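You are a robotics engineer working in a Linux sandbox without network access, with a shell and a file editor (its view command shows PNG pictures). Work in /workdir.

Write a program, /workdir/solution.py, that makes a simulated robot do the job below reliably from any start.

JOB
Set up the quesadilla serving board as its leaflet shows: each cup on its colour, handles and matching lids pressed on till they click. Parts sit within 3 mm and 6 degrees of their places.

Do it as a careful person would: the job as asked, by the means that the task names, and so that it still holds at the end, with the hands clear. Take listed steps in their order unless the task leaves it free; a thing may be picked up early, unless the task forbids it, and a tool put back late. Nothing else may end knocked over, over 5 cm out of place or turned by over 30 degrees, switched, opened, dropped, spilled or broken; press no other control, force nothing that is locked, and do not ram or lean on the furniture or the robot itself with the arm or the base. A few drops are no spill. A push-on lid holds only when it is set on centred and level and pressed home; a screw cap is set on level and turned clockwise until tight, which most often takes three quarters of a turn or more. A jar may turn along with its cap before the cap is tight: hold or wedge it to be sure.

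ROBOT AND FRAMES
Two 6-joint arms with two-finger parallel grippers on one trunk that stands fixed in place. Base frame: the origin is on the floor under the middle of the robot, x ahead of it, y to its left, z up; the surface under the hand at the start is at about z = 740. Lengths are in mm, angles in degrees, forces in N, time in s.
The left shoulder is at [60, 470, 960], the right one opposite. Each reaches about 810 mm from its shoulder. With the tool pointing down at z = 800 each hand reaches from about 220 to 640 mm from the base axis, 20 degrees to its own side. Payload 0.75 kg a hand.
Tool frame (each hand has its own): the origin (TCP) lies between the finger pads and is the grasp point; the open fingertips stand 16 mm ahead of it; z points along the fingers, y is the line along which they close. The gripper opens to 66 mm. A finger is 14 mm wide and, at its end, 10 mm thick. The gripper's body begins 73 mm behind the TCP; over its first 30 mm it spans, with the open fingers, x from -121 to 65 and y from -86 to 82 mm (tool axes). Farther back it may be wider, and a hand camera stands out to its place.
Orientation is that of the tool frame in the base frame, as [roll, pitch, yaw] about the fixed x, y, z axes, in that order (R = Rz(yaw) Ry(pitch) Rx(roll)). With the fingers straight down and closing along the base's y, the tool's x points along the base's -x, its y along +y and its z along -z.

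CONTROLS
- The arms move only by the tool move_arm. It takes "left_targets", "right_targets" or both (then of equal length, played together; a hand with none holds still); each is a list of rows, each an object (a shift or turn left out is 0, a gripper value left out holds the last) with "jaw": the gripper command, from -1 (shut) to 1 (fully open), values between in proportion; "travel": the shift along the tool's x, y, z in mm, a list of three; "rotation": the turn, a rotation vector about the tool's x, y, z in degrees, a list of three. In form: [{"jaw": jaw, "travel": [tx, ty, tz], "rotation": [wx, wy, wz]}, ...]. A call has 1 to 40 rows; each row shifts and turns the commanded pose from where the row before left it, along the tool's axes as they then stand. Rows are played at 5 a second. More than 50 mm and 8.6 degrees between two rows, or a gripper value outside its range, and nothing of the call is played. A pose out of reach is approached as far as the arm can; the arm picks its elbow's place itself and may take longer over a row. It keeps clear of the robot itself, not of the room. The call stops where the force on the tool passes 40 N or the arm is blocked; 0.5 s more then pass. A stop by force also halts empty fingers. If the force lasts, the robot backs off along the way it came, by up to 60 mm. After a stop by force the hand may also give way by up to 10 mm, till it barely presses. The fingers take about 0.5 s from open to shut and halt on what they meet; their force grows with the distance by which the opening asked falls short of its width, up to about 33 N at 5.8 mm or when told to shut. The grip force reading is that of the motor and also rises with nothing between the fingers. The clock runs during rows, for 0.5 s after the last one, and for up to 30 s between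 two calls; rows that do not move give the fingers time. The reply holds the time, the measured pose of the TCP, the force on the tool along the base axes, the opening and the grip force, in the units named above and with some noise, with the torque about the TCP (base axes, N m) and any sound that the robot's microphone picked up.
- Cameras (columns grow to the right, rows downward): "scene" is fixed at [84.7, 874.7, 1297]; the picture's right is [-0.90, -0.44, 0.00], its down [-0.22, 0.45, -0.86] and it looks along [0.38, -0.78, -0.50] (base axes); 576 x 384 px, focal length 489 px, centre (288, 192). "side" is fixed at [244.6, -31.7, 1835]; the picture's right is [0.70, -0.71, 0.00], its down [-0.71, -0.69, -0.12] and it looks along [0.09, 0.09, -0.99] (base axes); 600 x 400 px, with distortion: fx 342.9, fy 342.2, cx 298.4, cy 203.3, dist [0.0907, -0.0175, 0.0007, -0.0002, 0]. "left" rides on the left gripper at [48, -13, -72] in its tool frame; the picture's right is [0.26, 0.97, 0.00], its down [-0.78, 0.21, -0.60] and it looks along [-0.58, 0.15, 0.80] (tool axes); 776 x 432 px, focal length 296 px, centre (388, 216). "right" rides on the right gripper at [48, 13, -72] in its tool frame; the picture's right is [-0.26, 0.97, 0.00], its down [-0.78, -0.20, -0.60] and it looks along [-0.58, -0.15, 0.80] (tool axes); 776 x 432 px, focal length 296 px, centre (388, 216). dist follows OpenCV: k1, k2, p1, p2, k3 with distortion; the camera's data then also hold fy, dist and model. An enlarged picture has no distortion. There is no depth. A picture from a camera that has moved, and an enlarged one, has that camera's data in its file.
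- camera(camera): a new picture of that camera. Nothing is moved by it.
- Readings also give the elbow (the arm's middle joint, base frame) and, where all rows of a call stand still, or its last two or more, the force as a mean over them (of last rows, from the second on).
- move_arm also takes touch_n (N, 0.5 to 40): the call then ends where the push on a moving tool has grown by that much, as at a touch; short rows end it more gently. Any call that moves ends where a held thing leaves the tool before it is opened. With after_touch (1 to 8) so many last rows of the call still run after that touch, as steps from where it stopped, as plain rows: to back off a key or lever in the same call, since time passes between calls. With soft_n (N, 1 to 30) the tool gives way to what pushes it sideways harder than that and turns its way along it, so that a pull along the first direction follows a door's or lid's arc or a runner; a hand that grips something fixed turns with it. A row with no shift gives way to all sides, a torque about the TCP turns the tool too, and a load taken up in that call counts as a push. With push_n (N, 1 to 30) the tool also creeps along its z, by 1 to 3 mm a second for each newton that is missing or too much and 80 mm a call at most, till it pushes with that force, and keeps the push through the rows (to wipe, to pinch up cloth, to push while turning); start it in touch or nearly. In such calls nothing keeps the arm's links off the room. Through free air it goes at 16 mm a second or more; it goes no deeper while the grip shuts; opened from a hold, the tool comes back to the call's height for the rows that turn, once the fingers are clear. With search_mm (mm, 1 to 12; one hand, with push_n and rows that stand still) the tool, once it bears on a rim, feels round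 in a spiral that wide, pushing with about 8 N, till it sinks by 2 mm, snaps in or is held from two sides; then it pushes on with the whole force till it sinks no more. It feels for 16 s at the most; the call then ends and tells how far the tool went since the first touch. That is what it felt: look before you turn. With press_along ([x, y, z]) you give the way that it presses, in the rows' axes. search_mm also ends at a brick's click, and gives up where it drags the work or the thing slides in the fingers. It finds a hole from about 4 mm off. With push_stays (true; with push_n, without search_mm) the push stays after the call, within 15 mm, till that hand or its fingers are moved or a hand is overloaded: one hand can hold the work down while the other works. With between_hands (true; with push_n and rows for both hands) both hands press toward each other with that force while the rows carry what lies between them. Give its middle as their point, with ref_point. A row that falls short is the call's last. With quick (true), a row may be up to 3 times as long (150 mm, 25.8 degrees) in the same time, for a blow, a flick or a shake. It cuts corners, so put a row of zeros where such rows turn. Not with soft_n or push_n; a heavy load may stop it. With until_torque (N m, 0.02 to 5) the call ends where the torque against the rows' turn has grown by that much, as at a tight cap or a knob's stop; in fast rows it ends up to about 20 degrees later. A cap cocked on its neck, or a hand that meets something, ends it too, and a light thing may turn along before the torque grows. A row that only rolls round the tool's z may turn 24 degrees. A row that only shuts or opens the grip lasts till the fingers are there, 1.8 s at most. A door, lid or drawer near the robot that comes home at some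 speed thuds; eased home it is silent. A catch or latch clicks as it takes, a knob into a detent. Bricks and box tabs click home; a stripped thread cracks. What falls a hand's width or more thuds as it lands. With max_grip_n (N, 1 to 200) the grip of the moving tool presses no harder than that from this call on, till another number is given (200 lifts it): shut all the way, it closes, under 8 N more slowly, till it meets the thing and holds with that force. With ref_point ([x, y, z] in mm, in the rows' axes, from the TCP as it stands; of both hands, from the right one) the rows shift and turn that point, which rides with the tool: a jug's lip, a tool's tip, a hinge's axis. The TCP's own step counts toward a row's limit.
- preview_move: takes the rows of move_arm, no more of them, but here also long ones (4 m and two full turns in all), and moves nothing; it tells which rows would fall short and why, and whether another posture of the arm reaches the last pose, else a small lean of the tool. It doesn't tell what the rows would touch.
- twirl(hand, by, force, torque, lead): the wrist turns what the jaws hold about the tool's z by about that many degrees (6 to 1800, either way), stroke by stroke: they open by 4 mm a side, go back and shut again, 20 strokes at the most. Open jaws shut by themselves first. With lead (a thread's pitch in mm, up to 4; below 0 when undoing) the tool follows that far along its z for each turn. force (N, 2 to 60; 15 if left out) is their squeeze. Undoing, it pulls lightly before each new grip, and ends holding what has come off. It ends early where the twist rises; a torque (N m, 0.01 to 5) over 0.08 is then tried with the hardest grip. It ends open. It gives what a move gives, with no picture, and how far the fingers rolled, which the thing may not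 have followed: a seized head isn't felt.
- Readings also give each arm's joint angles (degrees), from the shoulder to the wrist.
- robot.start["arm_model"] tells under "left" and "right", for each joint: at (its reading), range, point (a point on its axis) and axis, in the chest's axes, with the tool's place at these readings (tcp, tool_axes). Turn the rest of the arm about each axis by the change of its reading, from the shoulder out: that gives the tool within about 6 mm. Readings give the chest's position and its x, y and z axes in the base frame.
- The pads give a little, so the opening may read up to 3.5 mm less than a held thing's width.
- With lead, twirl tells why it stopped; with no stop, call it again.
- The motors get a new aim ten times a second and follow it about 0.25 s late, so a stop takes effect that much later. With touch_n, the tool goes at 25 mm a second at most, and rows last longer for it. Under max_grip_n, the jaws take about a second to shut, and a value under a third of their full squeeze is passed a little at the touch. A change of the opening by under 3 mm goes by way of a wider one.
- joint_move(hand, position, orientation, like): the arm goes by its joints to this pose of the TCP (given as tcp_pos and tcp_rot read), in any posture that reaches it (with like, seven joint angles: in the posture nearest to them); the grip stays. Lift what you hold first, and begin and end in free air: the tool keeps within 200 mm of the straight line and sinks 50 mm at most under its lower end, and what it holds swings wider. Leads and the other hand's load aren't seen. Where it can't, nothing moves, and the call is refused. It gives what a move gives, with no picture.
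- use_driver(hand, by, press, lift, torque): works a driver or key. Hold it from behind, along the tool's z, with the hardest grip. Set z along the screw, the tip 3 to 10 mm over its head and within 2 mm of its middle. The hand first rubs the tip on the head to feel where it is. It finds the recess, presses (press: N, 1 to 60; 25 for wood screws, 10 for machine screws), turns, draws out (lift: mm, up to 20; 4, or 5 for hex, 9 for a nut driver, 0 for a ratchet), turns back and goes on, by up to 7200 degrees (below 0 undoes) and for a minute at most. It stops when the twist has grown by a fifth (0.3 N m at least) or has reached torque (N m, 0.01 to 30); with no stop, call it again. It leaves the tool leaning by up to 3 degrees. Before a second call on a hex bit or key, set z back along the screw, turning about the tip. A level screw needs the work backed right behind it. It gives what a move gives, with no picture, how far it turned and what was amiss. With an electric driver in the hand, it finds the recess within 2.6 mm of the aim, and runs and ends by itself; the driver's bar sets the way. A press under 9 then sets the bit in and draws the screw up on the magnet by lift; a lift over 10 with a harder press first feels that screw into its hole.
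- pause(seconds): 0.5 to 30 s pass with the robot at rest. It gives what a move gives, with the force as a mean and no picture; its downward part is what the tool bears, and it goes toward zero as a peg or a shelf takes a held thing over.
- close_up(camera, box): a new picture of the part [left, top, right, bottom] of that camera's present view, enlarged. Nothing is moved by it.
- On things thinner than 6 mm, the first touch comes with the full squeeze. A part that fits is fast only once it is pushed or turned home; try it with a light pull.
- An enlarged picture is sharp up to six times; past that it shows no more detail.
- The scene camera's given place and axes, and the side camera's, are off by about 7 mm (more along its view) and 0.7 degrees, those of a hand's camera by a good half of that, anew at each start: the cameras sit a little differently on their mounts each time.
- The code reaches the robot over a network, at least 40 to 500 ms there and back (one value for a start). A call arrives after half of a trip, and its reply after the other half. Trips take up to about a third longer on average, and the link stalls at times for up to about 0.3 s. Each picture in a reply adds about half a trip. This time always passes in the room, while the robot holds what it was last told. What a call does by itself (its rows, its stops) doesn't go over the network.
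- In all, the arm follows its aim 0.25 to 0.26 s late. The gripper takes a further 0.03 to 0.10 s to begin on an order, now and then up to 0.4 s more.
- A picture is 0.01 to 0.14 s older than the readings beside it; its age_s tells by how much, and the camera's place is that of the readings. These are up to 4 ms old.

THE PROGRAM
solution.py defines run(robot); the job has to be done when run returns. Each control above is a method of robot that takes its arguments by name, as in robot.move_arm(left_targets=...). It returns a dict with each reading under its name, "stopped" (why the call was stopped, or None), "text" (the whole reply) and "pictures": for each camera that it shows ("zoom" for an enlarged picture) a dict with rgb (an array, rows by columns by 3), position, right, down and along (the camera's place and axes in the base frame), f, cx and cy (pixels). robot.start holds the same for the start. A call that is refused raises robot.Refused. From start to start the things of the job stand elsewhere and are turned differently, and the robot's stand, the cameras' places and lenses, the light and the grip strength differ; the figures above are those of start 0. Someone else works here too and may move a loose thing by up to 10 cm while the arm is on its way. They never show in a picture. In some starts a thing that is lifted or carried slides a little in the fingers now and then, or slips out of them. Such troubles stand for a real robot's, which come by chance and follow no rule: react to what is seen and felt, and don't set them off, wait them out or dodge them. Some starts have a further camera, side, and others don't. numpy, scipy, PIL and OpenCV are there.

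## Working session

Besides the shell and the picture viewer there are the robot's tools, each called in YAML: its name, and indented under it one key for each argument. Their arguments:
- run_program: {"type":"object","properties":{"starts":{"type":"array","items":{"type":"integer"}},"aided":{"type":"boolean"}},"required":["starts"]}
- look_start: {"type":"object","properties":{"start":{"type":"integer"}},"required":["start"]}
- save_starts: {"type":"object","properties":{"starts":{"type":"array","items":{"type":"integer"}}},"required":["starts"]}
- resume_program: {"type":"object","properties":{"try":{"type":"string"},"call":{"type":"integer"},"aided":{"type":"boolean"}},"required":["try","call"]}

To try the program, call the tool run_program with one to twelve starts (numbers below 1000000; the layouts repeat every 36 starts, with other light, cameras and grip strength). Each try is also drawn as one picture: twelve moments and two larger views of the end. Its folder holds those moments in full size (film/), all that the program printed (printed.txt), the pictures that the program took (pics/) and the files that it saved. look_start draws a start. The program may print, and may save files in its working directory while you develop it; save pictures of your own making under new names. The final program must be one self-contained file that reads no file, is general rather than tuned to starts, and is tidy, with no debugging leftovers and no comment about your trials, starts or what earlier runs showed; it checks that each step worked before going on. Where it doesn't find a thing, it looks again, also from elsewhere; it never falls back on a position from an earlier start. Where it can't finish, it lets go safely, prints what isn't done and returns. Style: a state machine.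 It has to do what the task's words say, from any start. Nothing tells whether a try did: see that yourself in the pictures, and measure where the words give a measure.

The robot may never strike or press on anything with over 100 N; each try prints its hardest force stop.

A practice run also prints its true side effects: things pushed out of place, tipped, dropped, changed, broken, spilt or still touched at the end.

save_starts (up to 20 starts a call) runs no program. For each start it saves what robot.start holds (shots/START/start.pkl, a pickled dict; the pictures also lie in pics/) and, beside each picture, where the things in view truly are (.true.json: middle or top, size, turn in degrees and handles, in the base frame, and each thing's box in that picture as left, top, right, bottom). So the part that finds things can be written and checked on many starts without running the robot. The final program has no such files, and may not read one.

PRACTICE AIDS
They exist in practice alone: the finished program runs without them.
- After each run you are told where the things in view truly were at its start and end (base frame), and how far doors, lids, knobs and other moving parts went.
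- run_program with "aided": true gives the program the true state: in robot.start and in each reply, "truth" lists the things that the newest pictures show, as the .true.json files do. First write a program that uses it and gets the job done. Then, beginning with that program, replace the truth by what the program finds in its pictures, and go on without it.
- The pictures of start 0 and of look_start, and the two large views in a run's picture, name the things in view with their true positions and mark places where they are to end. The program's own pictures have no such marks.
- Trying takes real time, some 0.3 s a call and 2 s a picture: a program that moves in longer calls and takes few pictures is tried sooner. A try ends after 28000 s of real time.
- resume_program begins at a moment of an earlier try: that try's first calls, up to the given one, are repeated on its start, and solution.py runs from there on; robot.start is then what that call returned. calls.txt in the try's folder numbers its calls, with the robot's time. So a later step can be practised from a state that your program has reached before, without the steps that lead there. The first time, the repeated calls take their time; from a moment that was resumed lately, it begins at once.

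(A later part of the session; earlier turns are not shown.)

```bash
cd /workdir/dev; cat p6_world.py; cat p2_shapes.py
```

```text
# ---------------------------------------------------------------- what is known of the table

FOUND = 0.45
# How far each sort of part may be off after it has been put down: shifts and turns along its own axes.
PLAY = {"handle": (0.8, 0.8, 0.5, 0, 0, 1), "divider": (0.8, 0.8, 1.5, 0, 1.5, 1.5), "cup": (2.5, 2.5, 3, 7, 7, 0),
        "lid": (1.5, 1.5, 0.5, 0, 0, 0), "spoon": (0.5, 0.5, 0.5, 2, 2, 6), "quesadilla": (3, 3, 0.5, 1, 0, 2.5)}


def upright(T, z):
    return flat(T[0, 3], T[1, 3], z, yaw_of(T))


class World:
    """The board, the rack and the parts, as far as they have been found."""

    def __init__(self):
        self.board, self.rack = Thing(BOARD), Thing(RACK)
        self.parts = [Thing(kind, local, self.rack) for kind, local in RACK_SEATS]
        self.parts += [Thing(kind) for step in LEAFLET_STEPS for kind, _ in step if kind.colour]
        self.board_yaw, self.mistaken = 0.0, []
        self.plan = self.bare = None

    def things(self, *left_out):
        return [thing for thing in [self.board, self.rack] + self.parts if thing.located and thing not in left_out]

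    def missing(self):
        return [thing for thing in [self.board, self.rack] + self.parts if thing.local is None]

    def riders(self, thing):
        return [part for part in self.parts if part.carrier is thing]

    def shape(self, thing):
        """A thing's shape, together with all that stands in it."""
        own = thing.kind.whole if thing.fallen else thing.kind.shape
        return Group([(own, np.eye(4))] + [(part.kind.shape, part.local) for part in self.riders(thing)])

    def blockers(self, thing, T):
        return [(other.kind.shape, other.T) for other in self.things(thing, *self.riders(thing)) if apart(other.T, T) < 260]

    def fit(self, views, thing, T, sigma):
        """Fits a thing. A quesadilla's outline hardly shows against the table, so its filling counts as much."""
        blockers = self.blockers(thing, T)
        fit = track(views, self.shape(thing), T, sigma, blockers)
        yellow = stripe(views, fit.T, blockers) if thing.kind is QUESADILLA else []
        if len(yellow) > 5:
            fit.support = (fit.support + np.mean(yellow)) / 2
        return fit

    def fit_standing(self, views, thing, T, shifted, turned):
        """Fits a thing that stands on the table, allowing for what the calibration leaves."""
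        vague = thing.kind is QUESADILLA
        T = upright(T, BOARD_Z if thing is self.board else TABLE_Z + 2 * vague)
        own = np.diag([shifted * (1 + 0.8 * vague), shifted, 0.8 * vague, 0, 0, 0 if thing.kind.round else turned])
        spread = np.hstack([own, about(views[-1].tool, T, [0, 0, 1.0, 0.2, 0.2, 0])])
        return self.fit(views, thing, T, spread[:, spread.any(0)])

    def fit_fallen(self, views, part, T, shifted, turned):
        sigma = [shifted] * 3 + [turned, turned, 0 if part.kind.round else turned]
        spread = about(T @ shift(*part.kind.shape.middle), T, sigma)
        fit = self.fit(views, part, T, spread[:, spread.any(0)])
        fit.T = shift(z=max(0.0, TABLE_Z - apply(fit.T, part.kind.shape.corners)[:, 2].min())) @ fit.T
        return fit

    def candidates(self, views, plan, thing):
        if thing is self.board:
            outline = BOARD.shape.marks[BOARD.shape.marks[:, 12] == 0.5]
            yaws = self.board_yaw + np.arange(-45, 46, 3)
            return [(1.0, T) for view in views for _, T in sweep_board(view, plan, yaws, outline)]
        wanted = sum(other.kind is thing.kind for other in [self.rack] + self.parts)
        return sweep_colour(views, plan, thing.kind, 4 * wanted + 5) if thing.kind.colour else []

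    def doubts(self, kind, T):
        """How often a thing that was thought to be at about this pose was not seen there."""
        return sum(other is kind and apart(place, T) < 25 for other, place in self.mistaken)

    def spot(self, views, plan, thing):
        """The likeliest poses of a thing in the views, each with its merit, best first."""
        found = []
        for score, T in self.candidates(views, plan, thing):
            near = best_views(views, self.shape(thing), T, 2) if score > 0.15 and self.is_free(thing, T) else []
            fits = [self.fit_standing([view], thing, T, 5, 5) for view in near]
            fits = [fit for fit in fits if fit.seen > 15]
            if fits:
                agreed = len(fits) == 2 and apart(fits[0].T, fits[1].T) < 8
                merit = np.mean([fit.support * min(1.0, 0.4 + fit.share) for fit in fits])
                merit *= min(1.0, 0.5 + score) * (1.0 if agreed else 0.8)
                found.append((merit - 0.15 * bool(self.doubts(thing.kind, T)), fits[0].T))
        return sorted(found, key=lambda item: -item[0])

    def reseat(self, views, part):
        """Looks for a part in the seats where it was last, or was about to be; tells whether it is in one."""
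        for seat in part.haunts:
            if seat.located and self.is_free(part, seat.T, seat.carrier):
                fit = self.fit(views, part, seat.T, 1.5 * np.array(PLAY[part.kind.name]))
                if fit.seen > 20 and fit.support > FOUND + 0.05:
                    part.put(fit.T, seat.carrier)
                    return True
        return False

    def find(self, views, plan, enough):
        """Looks for all missing things in the views. Returns places that are worth a closer look."""
        hints, spotted = [], {}
        for thing in self.missing():
            if self.reseat(views, thing) or thing.dropped and self.find_fallen(views, plan, thing):
                continue
            if thing.kind not in spotted:
                spotted[thing.kind] = self.spot(views, plan, thing)
            free = [(merit, T) for merit, T in spotted[thing.kind] if self.is_free(thing, T)]
            if free and free[0][0] > enough * (0.7 if thing is self.board else 1):
                thing.put(free[0][1])
            else:
                hints += [T[:3, 3] for merit, T in free[:2] if merit > 0.28]
        return hints

    def relief(self, plan, part):
        """The height of all else over each cell."""
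        heights = np.full(plan.x.shape, TABLE_Z, np.float32)
        pieces = [apply(thing.T, solid.corners) for thing in self.things(part) for solid in thing.kind.shape.solids]
        for corners in sorted(pieces, key=lambda corners: corners[:, 2].max()):
            plan.cover(heights, corners, corners[:, 2].max())
        return cv2.erode(heights, np.ones((2, 2)))

    def spot_fallen(self, views, plan, part):
        """The likeliest poses of a part that may lie in any way and on anything, each with its merit, best first."""
        known = [(other.kind.shape, other.T) for other in self.things(self.board, self.rack, part)]
        colour = "dough" if part.kind in (QUESADILLA, DIVIDER, SPOON) else part.kind.colour
        images = [np.where(view.free, colours(view)[colour] * (0.7 + 0.3 * view.uncovered(known)), 0.2).astype(np.float32)
                  for view in views]
        relief, heights, fills = self.relief(plan, part), np.arange(TABLE_Z + 8, TABLE_Z + 100, 8), []
        for z in heights:
            laid = [np.where(free, image, 0.3) for image, free in (plan.lay(*pair, z) for pair in zip(views, images))]
            fills.append(cv2.GaussianBlur(np.sort(laid, 0)[:3].mean(0) * (relief < z), (0, 0), 7 / plan.cell))
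        found, rng = [], np.random.default_rng(0)
        for fill, T, z in plan.summits(fills, heights, 6, 25):
            if fill > 0.3:
                score, T = tumble(views, images, part.kind.shape, np.r_[T, z], functools.partial(plan.sample, relief), rng)
                fit = self.fit_fallen(views, part, T, 3, 6)
                if score > 0.3 and self.is_free(part, fit.T):
                    at_leaflet = ramp(fit.T[0, 3], 640, 680)
                    found.append(((score + 2 * fit.support) / 3 - 0.08 * (at_leaflet + bool(self.doubts(part.kind, fit.T))), fit.T))
        return sorted(found, key=lambda item: -item[0])

    def find_fallen(self, views, plan, part):
        """Looks for a part that was dropped; tells whether it is found. It counts as fallen unless it stands on the table."""
        part.fallen = True
        merit, T = (self.spot_fallen(views, plan, part) + [(0.0, None)])[0]
        part.fallen = merit > FOUND and (lean_of(T) > 8 or T[2, 3] > TABLE_Z + 6)
        if merit > FOUND:
            part.put(T if part.fallen else upright(T, T[2, 3]))
        return merit > FOUND

    def survey(self, views):
        """Finds the things, and notes where nothing else is on the table. Returns places that are worth a closer look."""
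        middle = self.board.T[1, 3]
        self.plan = Plan(220, 780, middle - 540, middle + 440, 3.0)
        hints = self.find(views, self.plan, 0.52)
        self.bare = np.uint8(cv2.GaussianBlur(mosaic(views, self.plan, "bare", TABLE_Z), (0, 0), 1.0) > 0.6)
        for thing in self.things():
            if thing.kind is not QUESADILLA:
                self.plan.cover(self.bare, thing.corners, 1, 25)
        return hints

    def clearings(self, kind):
        """Poses in which a part can stand on the table, clear of all else."""
        bare = self.bare.copy()
        bare[[0, -1]] = bare[:, [0, -1]] = 0
        for thing in self.things():
            self.plan.cover(bare, thing.corners, 0)
        room = cv2.distanceTransform(bare, cv2.DIST_L2, 5) * self.plan.cell
        outlying = np.hypot(self.plan.x - 400, 0.5 * self.plan.y) / 100
        score = np.where(room > kind.shape.corners[:, 0].max() + 14, np.minimum(room, 70) / 30 - outlying, -np.inf)
        return [T @ turn(2, yaw) for merit, T in self.plan.peaks([score], [0], TABLE_Z, 12, 70) if merit > -np.inf
                for yaw in ((0,) if kind.round else (0, 45, 90, 135))]

    def is_free(self, thing, T, *left_out):
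        """Whether a thing at this pose would keep clear of the known ones."""
        corners = thing.kind.shape.corners
        core = apply(T, np.vstack([scale * corners + (1 - scale) * corners.mean(0) for scale in (0.2, 0.6)]))
        return not any(solid.depth(apply(inv(other.T), core)).min() < 0
                       for other in self.things(thing, *self.riders(thing), *left_out) for solid in other.kind.shape.solids)


# ---------------------------------------------------------------- the things of the job

TABLE_Z, BOARD_Z = 740.0, 764.0
SLOTS = [-112.0 + 29 * k for k in range(5)]
WELL_U, HOLE_U, PEG_U, PEG_V = 54.0, 105.0, 143.0, 36.0
RACK_SLOTS, RACK_HOLES, RACK_HOLE_Y = (-60, -30, 0, 30, 60), (-50, 0, 50), -80
DISH_Z = 68.5
LANES = {"red": -63.0, "white": 0.0, "green": 63.0}
DARKER, YELLOWER = (-1, 0, 0), (0, 0, 1)
TINT = {"red": (0, 1, 0), "white": (0.7, -0.5, -0.5), "green": (0, -1, 0)}


def rectangle(x0, x1, y0, y1, z=0.0):
    return [(x0, y0, z), (x1, y0, z), (x1, y1, z), (x0, y1, z)]


class BoardShape(Shape):
    """The board, with its origin in the middle of its top and x toward the wells."""

    def __init__(self):
        marks = [loop(rectangle(u - 3.6, u + 3.6, -25.6, 25.6), 3, DARKER, trim=1) for u in SLOTS]
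        for colour, v in LANES.items():
            marks += [circle(WELL_U, v, -9.6, 14, 3, TINT[colour]), circle(WELL_U, v, 0, 24, 4, DARKER, 0.4),
                      circle(HOLE_U, v, 0, 4.8, 2, DARKER)]
        marks.append(loop(rectangle(-160, 160, -100, 100), 6, DARKER, 0.5, trim=2))
        super().__init__([Solid(box(-160, 160, -100, 100, -24, 0), drawn=False)], marks)

    def seen_marks(self, eye):
        place, inward = self.marks[:, :3], self.marks[:, 6:9]
        at_top = place + (eye - place) * (place[:, 2:] / (place[:, 2:] - eye[2]))
        sunk = (place[:, 2] < 0) & (np.linalg.norm((at_top - place - 14 * inward)[:, :2], axis=1) > 22.5)
        facing = ((eye - place) * inward).sum(1) < 0
        near_side = (self.marks[:, 12] == 0.5) & facing
        return self.marks[~(sunk | near_side)]


def rack_shape():
    slots = [loop(rectangle(x - 3.6, x + 3.6, -25.6, 25.6, 18), 3, DARKER, 0.6, trim=1) for x in RACK_SLOTS]
    holes = [circle(x, RACK_HOLE_Y, 18, 4.8, 2, DARKER, 0.6) for x in RACK_HOLES]
    return Shape([Solid(box(-72.4, 72.4, -96.5, 48.7, 0, 18))], slots + holes, crease=0.7)


def cup_shape(colour, whole=False):
    wall, rim = lathe([(20.2, 0), (23.4, 18), (25.2, 31.8)]), lathe([(26, 31.8), (26, 32.7), (25.1, 33.6)])
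    return Shape([Solid(wall, drawn=whole), Solid(rim)], [circle(0, 0, 33.6, 22.8, 2, weight=0.7)], TINT[colour], 0.8)


def lid_shape(colour):
    return Shape([Solid(lathe([(26.7, 5), (26.7, 8.1), (26, 8.8)])), Solid(lathe([(7.4, 8.8), (7.4, 21.6)], 16), 1.5),
                  Solid(lathe([(8.3, 21.6), (8.3, 23.5), (7.3, 24.5)], 16), 1.5)], contrast=TINT[colour], crease=0.3)


def rounded(x, z, radius, count=5):
    """A quarter circle that rounds the corner at (x, z)."""
    return [(x - radius + radius * np.cos(a), z - radius + radius * np.sin(a)) for a in np.linspace(0, np.pi / 2, count)]


def handle_shape():
    bar = np.vstack([box(-49.7 + 6.9 - y, 49.7 - 6.9 + y, -y, y, 32.3 - z, 32.3 + z) for y, z in rounded(6.9, 5.8, 3.5, 3)])
    posts = [Solid(lathe([(7.9, 0), (7.9, 26.5)], 16, x)) for x in (-PEG_V, PEG_V)]
    return Shape([Solid(bar)] + posts, contrast=DARKER, crease=0)


def divider_shape():
    plate = [(side * x, z) for side in (1, -1) for x, z in rounded(41, 45.8, 8) + [(41, 12)]]
    return Shape([Solid(slab(plate, 5.8)), Solid(box(-25, 25, -2.9, 2.9, 0, 12))], crease=0.7)


def spoon_shape():
    dish = [np.insert(ring(k, 24)[:, :2] * (11.2, 16.1) + (0, DISH_Z), 1, y, axis=1)
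            for k, y in ((1, -2.45), (0.945, -0.2), (0.66, 1.8), (0.35, 2.75))]
    return Shape([Solid(lathe([(3.9, 0), (3.9, 55.6)], 12), 2.5), Solid(np.vstack(dish), 1.2)], crease=0.1)


def quesadilla_shape():
    arc, inner = (ring(1, 32)[:17, :2] * size for size in ((52.3, 51.7), (51.6, 50.3)))
    seams = [np.r_[np.insert(a + t * (b - a), 1, side * 4.6), np.insert(unit(b - a), 1, 0), 0, -side, 0, YELLOWER, 1]
             for side in (1, -1) for a, b in zip(arc, arc[1:]) for t in (1 / 6, 3 / 6, 5 / 6)]
    layers = [Solid(slab(inner.clip((-99, 0.6)), 9.1), 0.7)] + [Solid(slab(arc, 2.8) + (0, y, 0)) for y in (-5.95, 5.95)]
    return Shape(layers, [np.array(seams)], [YELLOWER, (0, 0, 0), (0, 0, 0)], crease=0)


FINGER_WEDGE = np.array([(x, y, 16.0) for x in (8.2, -1.7) for y in (0.1, 1.95)]
                        + [(x, y, -36.4) for x in (18.65, -20.7) for y in (5.4, 25.0)])
FINGER_ROOT = np.array([(x, y, z) for x, z, y0, y1 in ((18, -36, 5, 25), (-21, -36, 5, 25), (25, -46, 6, 30),
                                                       (28, -58, 6, 32), (25, -75, 6, 34), (-32, -60, 6, 32),
                                                       (-32, -75, 6, 34)) for y in (y0, y1)], float)
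FINGERTIP = np.array([3.3, 0.0, 16.0])
FINGER = [Solid(box(-3.7, 10.3, 0, 10, -4, 16)), Solid(FINGER_WEDGE), Solid(FINGER_ROOT)]
HAND_BODY = [Solid(box(*sides), drawn=False) for sides in ((-122, -30, -28, 28, -140, -92), (-32, 32, -86, 86, -115, -73),
                                                           (30, 66, -32, 32, -105, -68), (-45, 45, -45, 45, -230, -110))]


@functools.lru_cache(maxsize=None)
def fingers(opening, drawn=False):
    return Shape([Solid((piece + (0, opening / 2, 0)) * (1, side, 1), 1.0, drawn and piece is FINGER_WEDGE)
                  for side in (1, -1) for piece in (FINGER_WEDGE, FINGER_ROOT)], contrast=DARKER, crease=0)


class Kind:
    """A sort of part. Its origin is the middle of its foot, and x is its long axis. It is gripped across y
    at grip_z, where it is so wide, with the jaws open by spare more; it enters its seat by depth. Its turns leave it
    looking the same. A spoon has none, since its hollow faces one way, but it can be gripped from two sides."""

    def __init__(self, name, shape, colour=None, width=0.0, grip_z=0.0, spare=0.0, squeeze=0.0, depth=0.0, round_=False):
        self.name, self.shape, self.colour, self.round = name, shape, colour, round_
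        self.whole = cup_shape(colour, True) if name == "cup" else shape
        self.title, self.clicks = f"{colour} {name}" if round_ else name, name in ("handle", "lid")
        self.width, self.grip_z, self.spare, self.squeeze, self.depth = width, grip_z, spare, squeeze, depth
        self.height = shape.corners[:, 2].max()
        self.turns = range(0, 360, 15) if round_ else (0,) if name == "spoon" else (0, 180)
        self.sides = (0, 180) if name == "spoon" else (0,)
        signs = (1,) if round_ or name == "spoon" else (-1, 1)
        self.leans = [0] + [sign * lean for lean in (8, 16, 24, 32, 40, 48, 52, 56) for sign in signs]
        self.asides = {"handle": (0, 18, -18, 36, -36), "quesadilla": (0, 22, -22)}.get(name, (0,))


BOARD = Kind("board", BoardShape())
RACK = Kind("rack", rack_shape(), "grey")
HANDLE = Kind("handle", handle_shape(), "black", 14, 33, 18, 200, 10)
DIVIDER = Kind("divider", divider_shape(), None, 6, 35, 12, 200, 12)
SPOON = Kind("spoon", spoon_shape(), None, 7, 46, 24, 22, 16)
QUESADILLA = Kind("quesadilla", quesadilla_shape(), "orange", 15, 44, 10, 15, 34)
CUPS = {c: Kind("cup", cup_shape(c), c, 52, 26, 14, 20, 9, True) for c in LANES}
LIDS = {c: Kind("lid", lid_shape(c), c, 16, 19, 18, 200, 5, True) for c in LANES}
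RACK_SEATS = [(DIVIDER, flat(x, 0, 6, 90)) for x in RACK_SLOTS] + [(SPOON, flat(x, RACK_HOLE_Y, 4)) for x in RACK_HOLES]
LEAFLET_STEPS = [
    [(HANDLE, flat(u, 0, 0, 90)) for u in (-PEG_U, PEG_U)],
    [(DIVIDER, flat(u, 0, -12, 90)) for u in SLOTS],
    [(CUPS[c], flat(WELL_U, v, -9)) for c, v in LANES.items()],
    [(LIDS[c], flat(WELL_U, v, 19.5)) for c, v in LANES.items()],
    [(SPOON, flat(HOLE_U, v, -16)) for v in LANES.values()],
    [(QUESADILLA, flat(u + 14.5, 0, 0, 90)) for u in SLOTS[:4]],
]


class Thing:
    """Something in the room. If it stands in a carrier (the board, the rack or a hand), it moves with that.
    While it is missing, its haunts are the seats that it may be in; if it was dropped, it may have fallen anyhow."""

    def __init__(self, kind, local=None, carrier=None):
        self.kind, self.local, self.carrier = kind, local, carrier
        self.haunts, self.dropped, self.fallen = [], False, False

    @property
    def located(self):
        return self.local is not None and (self.carrier is None or self.carrier.located)

    @property
    def T(self):
        return self.carrier.T @ self.local if self.carrier else self.local

    @property
    def corners(self):
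        return apply(self.T, self.kind.shape.corners)

    def put(self, T, carrier=None):
        self.carrier, self.local = carrier, inv(carrier.T) @ T if carrier else T


class Seat(Thing):
    """A place for a part, which it enters by depth. One that belongs to no step of the leaflet is a stop on the way."""

    def __init__(self, kind, local, carrier, depth=0.0, step=None):
        super().__init__(kind, local, carrier)
        self.depth, self.step = depth, step
        self.part, self.tries, self.searches, self.attempts = None, 0, 0, []
```

```bash
cd /workdir/dev; ls -t | head -50; for f in x[0-9]*.py; do echo "== $f"; head -5 $f | cut -c1-160; done; cat x1.py
```

```text
sol.py
t38.py
p7_job.py
p6_world.py
p1_geom.py
e.py
t37.py
t36.py
t35.py
t34.py
t33.py
p5_plan.py
p4_arm.py
t32.py
t31.py
t30.py
tw2.py
p2_shapes.py
x4.py
t29.py
t28.py
t27.py
tw3.py
mode.py
x2.py
__pycache__
p3_seeing.py
t26.py
devlog.py
mock.py
t25.py
t24.py
fl.py
fds.py
sc.py
t23.py
t22.py
cs.py
ds.py
t21.py
t20.py
t19.py
t18.py
t17.py
t16.py
t15.py
t14.py
t13.py
t12.py
t10.py
== x1.py
import rec, devlog
def run(robot):
    robot=rec.Recorder(robot); say=devlog.hook(globals(),robot); J=Job(robot); J.run(); print(robot.n,'calls',round(robot.t))
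== x2.py
import rec, devlog, random, os
exec(open('/workdir/dev/mode.py').read())
def run(robot):
    robot=rec.Recorder(robot); say=devlog.hook(globals(),robot); J=Job(robot)
    J.seats=[s for s in J.seats if s.step in STEPS]
== x3.py
import rec, devlog, os
def run(robot):
    grasp=Job.grasp
    def g(s):
        r=grasp(s)
== x4.py
import rec
def run(robot):
    from PIL import Image
    arm=Arm(robot,'left')
    n=0
import rec, devlog
def run(robot):
    robot=rec.Recorder(robot); say=devlog.hook(globals(),robot); J=Job(robot); J.run(); print(robot.n,'calls',round(robot.t))
```

```bash
cd /workdir/runs/040_start95; sed -n 690,735p calls.txt | cut -c1-100 | paste - - - ; ls pics | grep png | sed -n '/^7[0-9][0-9]/p' | tr '\n' ' '
```

```text
690 1351.4 s move_arm	691 1351.7 s camera	692 1353.5 s move_arm
693 1355.2 s move_arm	694 1356.8 s move_arm	695 1358.6 s move_arm
696 1360.6 s move_arm	697 1365.1 s move_arm	698 1365.4 s camera
699 1368.9 s move_arm	700 1369.2 s camera	701 1383.5 s move_arm
702 1383.8 s camera	703 1386.0 s move_arm	704 1386.3 s camera
705 1388.8 s move_arm	706 1390.6 s move_arm	707 1392.0 s move_arm
708 1394.2 s move_arm	709 1395.8 s move_arm	710 1397.8 s move_arm
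711 1406.9 s move_arm	712 1411.3 s move_arm	713 1411.6 s camera
714 1413.0 s move_arm	715 1414.0 s joint_move	716 1420.2 s move_arm
717 1420.5 s camera	718 1426.8 s move_arm	719 1428.7 s move_arm
720 1429.8 s joint_move	721 1437.8 s move_arm	722 1438.2 s camera
723 1439.5 s move_arm	724 1440.8 s move_arm	725 1441.8 s joint_move
726 1449.2 s move_arm	727 1450.4 s move_arm	728 1452.0 s move_arm
729 1453.2 s move_arm	730 1454.2 s joint_move	731 1458.3 s move_arm
732 1458.6 s camera	733 1462.8 s move_arm	734 1463.1 s camera
735 1466.3 s move_arm		
702_left.png 704_left.png 708_left.png 715_left.png 717_left.png 720_left.png 722_left.png 732_left.png 736_right.png 741_left.png 743_left.png 747_left.png 754_left.png 757_left.png 759_left.png 761_left.png 770_left.png 774_right.png 779_left.png 790_left.png 792_left.png 794_left.png 796_left.png 
```

```bash
cd /workdir/dev; cat x2.py mode.py; cat devlog.py; cat p4_arm.py
```

```text
import rec, devlog, random, os
exec(open('/workdir/dev/mode.py').read())
def run(robot):
    robot=rec.Recorder(robot); say=devlog.hook(globals(),robot); J=Job(robot)
    J.seats=[s for s in J.seats if s.step in STEPS]
    rng=random.Random(os.getcwd()[-12:]); drops=collections.Counter(); st={'state':None}
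    step=Job.step
    def stp(s,state):
        st['state']=state; return step(s,state)
    Job.step=stp
    play=Arm.play
    def p(s,rows,**k):
        part=s.load
        if part and not k and len(rows)>8 and part.kind.name in DROPS and drops[part]<DROPS[part.kind.name][0] and st['state'] in (State.SHOW,State.ALIGN) and rng.random()<DROPS[part.kind.name][1]*(0.6 if st['state'] is State.SHOW else 1):
            drops[part]+=1; J.goal.tries-=1; J.setbacks-=1
            i=rng.randrange(1,len(rows)-5)
            rows=[dict(r) for r in rows[:i+2]]; rows[i]['jaw']=jaw_value(s.opening+12); a=s.load.T
            play(s,rows); play(s,[{'jaw':-1},{}]); s.lose_command()
            say('DROP',part.kind.title,'row',i,'from',a[:3,3],'hand now',s.load.T[:3,3])
            return 'the held thing left the tool'
        return play(s,rows,**k)
    Arm.play=p
    J.run(); print(robot.n,'calls',round(robot.t))
if int(os.getcwd().split('start')[-1])%8<5: STEPS=(1,5); DROPS={'quesadilla':(2,0.7)}
else: STEPS=(4,); DROPS={'spoon':(1,0.9)}
"dev only: logging hooks, applied to the solution's globals"
import numpy as np, cv2, os, dbg, types, time, builtins, pickle
np.set_printoptions(suppress=True,precision=1,linewidth=220,floatmode='fixed')
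def hook(g,robot,pics=True):
    S=types.SimpleNamespace(**g); Arm,World,Job=g['Arm'],g['World'],g['Job']
    os.makedirs('dbg',exist_ok=True); log=open('log.txt','w'); st={'quiet':0}
    def say(*a): print(robot.n,*a,file=log,flush=True)
    def pr(*a): say('!!',*a); builtins.print(robot.n,*a)
    g['say']=say; g['print']=pr
    follow=Arm.follow
    def f(s,poses,*a,**k):
        try: return follow(s,poses,*a,**k)
        finally:
            T=s.tool; W=poses[-1]
            say('move',s.hand[0],len(poses),W[:3,3],'err',T[:3,3]-W[:3,3],'%.1f'%S.norm(S.rotvec(T@S.inv(W))),'Fz',s.reply[s.hand+'_contact_force'][2],'op',s.opening,sound(s.reply))
    Arm.follow=f
    def sound(r):
        t=[l for l in r['text'].split('\n') if not l.startswith(('left_','right_','time_s','chest')) and l.strip() and 'joints allow' not in l]
        return ' | '.join(t).replace('; the commanded pose is now the measured one','').replace('tool went since the first touch','went').replace('it sank and bears again, or is held from two sides','sank')[:300]
    play=Arm.play
    def p(s,rows,**k):
        r=play(s,rows,**k)
        if k: say('play',' '.join('%s=%s'%(a,b) for a,b in k.items() if a!='press_along'),s.tool[:3,3],'op',s.opening,'grip',s.reply[s.hand+'_grip_force'],'F',np.array(s.reply[s.hand+'_contact_force']),sound(s.reply))
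        return r
    Arm.play=p
    fit=World.fit; cnt=[0]
    def w(s,views,thing,T,sigma,*a,**k):
        st['infit']=1; r=fit(s,views,thing,T,sigma,*a,**k); st['infit']=0
        if st['quiet']: return r
        cnt[0]+=1
        say('fit',cnt[0],thing.kind.title,'sup %.2f seen %.0f share %.2f'%(r.support,r.seen,r.share),'d',S.offset(T,r.T),'at',r.T[:3,3])
        if pics:
            im=np.hstack([dbg.draw(S,v,[(s.shape(thing),r.T,s.blockers(thing,r.T))]+([(S.fingers(round(thing.carrier.opening),True),views[0].tool)] if v is not views[0] and isinstance(thing.carrier,Arm) else [])) for v in views[:2]]); cv2.putText(im,'%d #%d %s %.2f'%(robot.n,cnt[0],thing.kind.title,r.support),(5,425),0,.6,(0,255,0),2)
            cv2.imwrite('dbg/%03d.jpg'%cnt[0],im)
        return r
    World.fit=w
    track=g['track']
    def tr(views,shape,T,sigma,*a,**k):
        r=track(views,shape,T,sigma,*a,**k)
        if isinstance(shape,S.Group) and st['state']=='PASS_ON' and not st.get('infit'):
            cnt[0]+=1; say('both',cnt[0],'sup %.2f seen %.0f'%(r.support,r.seen),S.offset(T,r.T)); cv2.imwrite('dbg/%03d.jpg'%cnt[0],dbg.draw(S,views[0],[(shape,r.T,[])]))
        elif len(shape.corners)==len(S.fingers(10,True).corners): say('fingers sup %.2f seen %.0f'%(r.support,r.seen),S.offset(T,r.T))
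        return r
    g['track']=tr
    spot=World.spot
    def sp(s,views,plan,thing,*a):
        st['quiet']+=1
        try: r=spot(s,views,plan,thing,*a)
        finally: st['quiet']-=1
        say('spot',thing.kind.title,' '.join('%.2f(%d,%d,%d)'%(m,T[0,3],T[1,3],S.yaw_of(T)) for m,T in r[:7])); return r
    World.spot=sp
    spf=World.spot_fallen
    def sf(s,views,plan,thing):
        st['quiet']+=1
        try: r=spf(s,views,plan,thing)
        finally: st['quiet']-=1
        T=getattr(robot,'truth',None) or []; T=T['things'] if isinstance(T,dict) else T
        say('spot_fallen',thing.kind.title,' '.join('%.2f%s lean %d'%(m,S.apply(T,thing.kind.shape.middle),S.lean_of(T)) for m,T in r[:3]),'TRUE',[(t['name'][:5],t['centre'],t['tilt']) for t in T if thing.kind.name in t['name']]); return r
    World.spot_fallen=sf
    look=Arm.look; snaps=open('snaps.pkl','wb')
    def lk(s):
        v=look(s); J=st.get('job')
        if J:
            W=J.world; allt=[W.board,W.rack]+W.parts
            pickle.dump(dict(n=robot.n,hand=s.hand,frame=v.frame,tool=v.tool,op=s.opening,state=st['state'],part=allt.index(J.part) if J.part else -1,truth=getattr(robot,'truth',None),cal=(s.calibration.values,s.calibration.mount),
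              things=[(t.kind.title,t.T.copy() if t.located else None,'table' if t.carrier is None else 'hand' if isinstance(t.carrier,Arm) else t.carrier.kind.name) for t in allt]),snaps); snaps.flush()
        return v
    Arm.look=lk
    known={}
    def true_offset(seat):
        T=getattr(robot,'truth',None); T=T['things'] if isinstance(T,dict) else T or []
        for t in T:
            if t['name']=='serving board': known['B']=S.flat(*t['centre'][:2],764,t['yaw'])
        if 'B' not in known or not seat.located: return ''
        B=known['B']; B=B if abs((S.yaw_of(B)-S.yaw_of(seat.carrier.T)+180)%360-180)<90 else B@S.turn(2,180)
        B=S.flat(*B[:3,3],S.yaw_of(B)); P=B@seat.local@S.shift(z=seat.kind.height/2)
        c=[t for t in T if seat.kind.name in t['name'] and S.norm(np.array(t['centre'])-P[:3,3])<25]
        return 'TRUE %s yaw %.0f tilt %s'%(S.apply(S.inv(P),c[0]['centre']),(c[0]['yaw']-S.yaw_of(B)+90)%180-90,c[0]['tilt']) if c else ''
    step=Job.step
    def stp(s,state):
        n=st['state']=state.name; st['job']=s
        if n=='APPROACH': say('=====',s.part.kind.title,'from',s.part.T[:3,3],'to',s.seat.local[:2,3],'' if s.seat is s.goal else 'RELAY',s.carry.hand,'cost %.1f lean %.0f open %.0f'%(s.carry.cost,180-S.lean_of(s.carry.held),s.carry.grip.opening))
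        elif n=='RELEASE': say('--',n,'height %.1f'%s.height(),'off',(s.arm.load.T-s.target())[:2,3])
        elif n!='CHOOSE': say('--',n)
        before=list(s.unchecked); was=s.arm.load and s.arm.load.local
        try: r=step(s,state)
        except (S.Trouble,robot.Refused): raise
        except Exception:
            import traceback; pr('BUG',traceback.format_exc()[-700:]); raise
        if n=='SHOW': say('shown',s.arm.load.kind.title,S.offset(was,s.arm.load.local))
        for part,seat in before if n=='CHECK' else ():
            if (part,seat) not in s.unchecked: say('checked',part.kind.title,min((S.offset(seat.local@S.turn(2,a),part.local) for a in (0,180)),key=lambda e:S.norm(e[3:]) if not part.kind.round else 0) if part.located else 'LOST','ok' if seat.part else 'NOT OK' if seat is s.goal else '-',true_offset(seat))
        return r
    Job.step=stp
    return say


# ---------------------------------------------------------------- moving an arm

LIMITS = np.array([[-100, -110, 18.5, -150, 12, -170], [100, -13, 160, 150, 120, 170]], float)
WIDE_OPEN = 66.0
CLEAR_Z = 848.0


class Trouble(Exception):
    """A step did not go as it should."""


def within_limits(q, slack=0.0):
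    return bool((q > LIMITS[0] - slack).all() and (q < LIMITS[1] + slack).all())


def can_reach(hand, T, slack=0.0):
    return norm(wrist(hand, T)) < REACH + slack and within_limits(inverse(hand, T), slack)


def drawn_in(hand, T, spare=0.0):
    """The pose, drawn level toward the shoulder as far as is needed to reach it."""
    w = wrist(hand, T)
    room = np.sqrt(max((REACH - spare) ** 2 - w[2] ** 2, 1.0))
    return shift(*(w[:2] * min(0.0, room / norm(w[:2]) - 1))) @ T


def heading(hand, point):
    way = np.asarray(point, float) - SHOULDER[hand]
    return np.arctan2(way[1], way[0]) / RAD


def parked(hand):
    point = (340, 500 * SIDE[hand], 1030)
    return flat(*point, heading(hand, point)) @ pose(DOWN)


def peering(hand, point, distance, yaw=0.0, lean=0.0):
    """A pose from which the hand's camera sees a point, clear of the fingers. The line of sight is turned
    by yaw from the arm's heading and leans by lean, and also outward as far as the arm needs."""
    sight = turn(2, yaw) @ turn(1, -lean) @ pose(DOWN) @ shift(z=-distance) @ turn(1, 14) @ shift(*-nominal_mount(hand)[:3, 3])
    for outward in range(0, 60, 3):
        T = flat(*point, heading(hand, point)) @ turn(1, -outward) @ sight
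        if can_reach(hand, T):
            return T
    return None


def line(A, B, step, twist=0.0):
    """Poses from after A up to B. The twist is the part of the turn that is made about the upright."""
    rest = rotvec(inv(A) @ turn(2, -twist) @ B)
    count = int(max(1, np.ceil(max(norm(B[:3, 3] - A[:3, 3]) / step, (abs(twist) + norm(rest)) / (0.2 * step)))))
    return [pose(turn(2, twist * t)[:3, :3] @ A[:3, :3] @ rot(rest * t), A[:3, 3] + t * (B[:3, 3] - A[:3, 3]))
            for t in np.arange(1, count + 1) / count]


def swing(hand, A, B, step):
    """A way from A to B that keeps a held part upright, or else one on which all joints turn evenly."""
    qa, qb = inverse(hand, A), inverse(hand, B)
    near = (qb[0] - qa[0]) - (qb[5] - qa[5])
    D = B[:3, :3] @ A[:3, :3].T
    twist = np.arctan2(D[1, 0] - D[0, 1], D[0, 0] + D[1, 1]) / RAD
    twist += 360 * round((near - twist) / 360)
    way = [drawn_in(hand, T, -4.0) for T in line(A, B, step, twist)]
    joints = np.array([qa] + [inverse(hand, T) for T in way])
    if within_limits(joints, 3.5) and np.abs(np.diff(joints, axis=0)).max() < 30:
        return way
    return [forward(hand, q) for q in np.linspace(qa, qb, len(way) + 2)[1:]]


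class Arm:
    """One arm. Poses given to it are true ones. Its joints stick, so each is commanded ahead of where it
    is to come to rest, by a lead that depends on the way it moves; a trim takes up the rest."""

    LEADS = np.array([[-0.15, 0.0, -0.7, -0.15, -0.25, -0.2], [0.15, -0.35, -0.05, 0.2, 0.25, 0.2]])
    SLACK = np.array([[0.08, 0.5, 0.25, 0.15, 0.15, 0.15], [0.08, 0.12, 0.25, 0.15, 0.15, 0.15]])
    EASY = np.array([0, -0.9, -0.5, 0, 0, 0])
    located = True

    def __init__(self, robot, hand):
        self.robot, self.hand, self.calibration = robot, hand, Calibration(hand)
        self.rising, self.lifting_lead = np.ones(6, bool), -2.3
        self.bias, self.load, self.span, self.sounds = np.zeros(3), None, 0.0, []
        self.take(robot.start)
        self.lose_command()

    def take(self, reply):
        self.reply, self.opening = reply, reply[self.hand + "_opening"]
        turned = Rotation.from_euler("xyz", reply[self.hand + "_tcp_rot"], degrees=True).as_matrix()
        self.reading = pose(turned, reply[self.hand + "_tcp_pos"] + self.bias)
        self.hear(reply)

    def hear(self, reply):
        heard = " ".join(re.findall("^heard.*", reply["text"], re.MULTILINE))
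        self.sounds += [(sound, self.reading) for sound in re.findall("snap|click|pop", heard)]

    def clicked(self):
        """Whether the last sound was that of something going home."""
        return bool(self.sounds) and self.sounds[-1][0] != "pop"

    def lose_command(self, lag=0.0):
        """A push or a stop of either arm sets the commanded pose anew, to about the measured one."""
        self.command = forward(self.hand, inverse(self.hand, self.reading) + lag)
        self.trim, self.anchored = np.zeros(3), False

    @property
    def tool(self):
        return self.calibration.true(self.reading)

    T = tool

    def look(self):
        reply = self.robot.camera(camera=self.hand)
        self.picture = reply["pictures"][self.hand]
        self.hear(reply)
        view = self.calibration.view(self.picture, fingers(round(self.opening)))
        self.bias = self.bias + np.clip(0.2 * (view.reading - self.reading)[:3, 3], -0.05, 0.05)
        self.reading = view.reading
        return view

    def play(self, rows, **options):
        """Plays rows; returns why they were cut short, if they were."""
        for first in range(0, len(rows), 40):
            self.take(self.robot.move_arm(**{self.hand + "_targets": rows[first:first + 40]}, **options))
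            stopped = self.reply["stopped"] or ("out of reach" if "out of reach" in self.reply["text"] else None)
            if stopped or "push_n" in options or "touch_n" in options:
                self.lose_command(self.EASY * bool(self.reply["stopped"]))
                return stopped
        return None

    def rows_to(self, command):
        rows = []
        for T in line(self.command, command, 42.0):
            step, self.command = offset(self.command, T), T
            rows.append({"travel": step[:3].tolist(), "rotation": step[3:].tolist()})
        return rows

    def follow(self, poses, rest=1, jaws=None, learn=True, **options):
        """Moves through the poses, one in each row."""
        q, rows = inverse(self.hand, self.reading), []
        first = q[1]
        for T in poses:
            aim = self.calibration.reading(T)
            target = inverse(self.hand, aim)
            self.rising = target - q > np.where(self.rising, -self.SLACK[0], self.SLACK[1])
            q = np.where((target > q) == self.rising, target, q)
            lead = np.where(self.rising, self.LEADS[1], self.LEADS[0])
            lever = norm(wrist(self.hand, aim)[:2]) / 500
            lead[1] += 0.0 if self.rising[1] else self.lifting_lead * lever
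            rows += self.rows_to(shift(*self.trim) @ forward(self.hand, target + lead))
        if jaws is not None:
            rows[0]["jaw"] = jaw_value(jaws)
        stopped = self.play(rows + [{}] * rest, **options)
        if stopped or norm((aim - self.reading)[:3, 3]) > 35:
            raise Trouble(f"the {self.hand} arm did not get there: {stopped or 'it is held back'}")
        reached = inverse(self.hand, self.reading)
        if learn and not self.rising[1]:
            self.lifting_lead += 0.4 * np.clip(target[1] - reached[1], -1, 1) * (reached[1] < first - 0.5)
            learn, reached[1] = reached[1] > first - 2, target[1]
        if learn:
            self.trim = np.clip(self.trim + 0.6 * (aim - forward(self.hand, reached))[:3, 3], -12, 12)

    def move(self, T, step, **options):
        self.follow(line(self.tool, T, step), **options)

    def settle(self, T, within):
        """Comes down to a pose, and corrects itself till it is that near to it, without rising again."""
        sunk = 0.0
        for _ in range(6):
            self.move(shift(z=sunk) @ T, 2.5)
            too_high = (self.tool - T)[2, 3]
            if apart(self.tool, T) < within and too_high < within + 0.7 or abs(too_high) > 4.5 or self.clicked():
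                break
            self.trim[2] += 0.4 * max(0.0, sunk - too_high)
            sunk = min(sunk, too_high)

    def lift(self, height):
        """Goes straight up, gently at first."""
        A = self.tool
        self.move(shift(z=8) @ A, 3, learn=False)
        self.trim[:2] += 0.7 * np.clip((A - self.tool)[:2, 3], -5, 5)
        self.follow(line(shift(z=8) @ A, shift(z=18) @ A, 5) + line(shift(z=18) @ A, shift(z=height) @ A, 10), learn=self.anchored)

    def press(self, force, **options):
        """Pushes straight down; tells whether a click was heard."""
        if not self.rising[1]:
            self.play(self.easing())
        down = -UP @ self.tool[:3, :3]
        if not self.play([{}] * (3 if options else 8), push_n=force, press_along=down.tolist(), **options) and force > 5:
            self.play([{"travel": (1.5 * down).tolist()}] * 5, touch_n=0.5)
        return self.clicked()

    def holds(self):
        return max(self.span - 6, 1.5) < self.opening < self.span + 2.5

    def clasp(self, span, force):
        """Shuts the jaws; tells whether they have met something of that width, and not only its edge."""
        self.span = span
        self.set_jaws(0, max_grip_n=force)
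        if not self.holds():
            self.play([{}] * 5)
        return self.holds() and self.opening > 0.65 * span

    def travel(self, T, jaws=None):
        """Goes to a pose, over all that stands on the table."""
        points = np.vstack([FINGER_WEDGE] + [solid.corners for solid in HAND_BODY]
                           + ([apply(self.load.local, self.load.kind.shape.corners)] if self.load else []))

        def raised(P):
            return drawn_in(self.hand, shift(z=max(0.0, CLEAR_Z - apply(P, points)[:, 2].min())) @ P, -4.0)

        A, step = self.tool, 30.0 if self.load else 40.0
        up, over = raised(A), raised(T)
        if not self.anchored:
            self.follow(line(A, up, step), learn=False)
            self.anchor()
            A = up = self.tool
        across = [raised(P) for P in swing(self.hand, up, over, step)]
        self.follow(line(A, up, step) + across + [over] + line(over, T, 0.7 * step), rest=2, jaws=jaws)

    def anchor(self):
        """Makes the commanded pose known again."""
        self.command = drawn_in(self.hand, self.command, 3.0)
        angles = Rotation.from_matrix(self.command[:3, :3]).as_euler("xyz", degrees=True)
        self.take(self.robot.joint_move(hand=self.hand, position=self.command[:3, 3].tolist(), orientation=angles.tolist(),
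                                        like=list(self.reply[self.hand + "_joint angles"])))
        self.trim, self.anchored = np.zeros(3), True

    def easing(self):
        """Rows that take the strain off the joints, so that the hand doesn't spring."""
        self.rising[1] = True
        return self.rows_to(forward(self.hand, inverse(self.hand, self.reading) + self.EASY))

    def set_jaws(self, opening, **options):
        """A stop by force halts the jaws too, and then they are told again."""
        for _ in range(3):
            if not self.play(self.easing() + [{"jaw": jaw_value(opening)}, {}], **options):
                break


def jaw_value(opening):
    return float(np.clip(2 * opening / WIDE_OPEN - 1, -1, 1))
```

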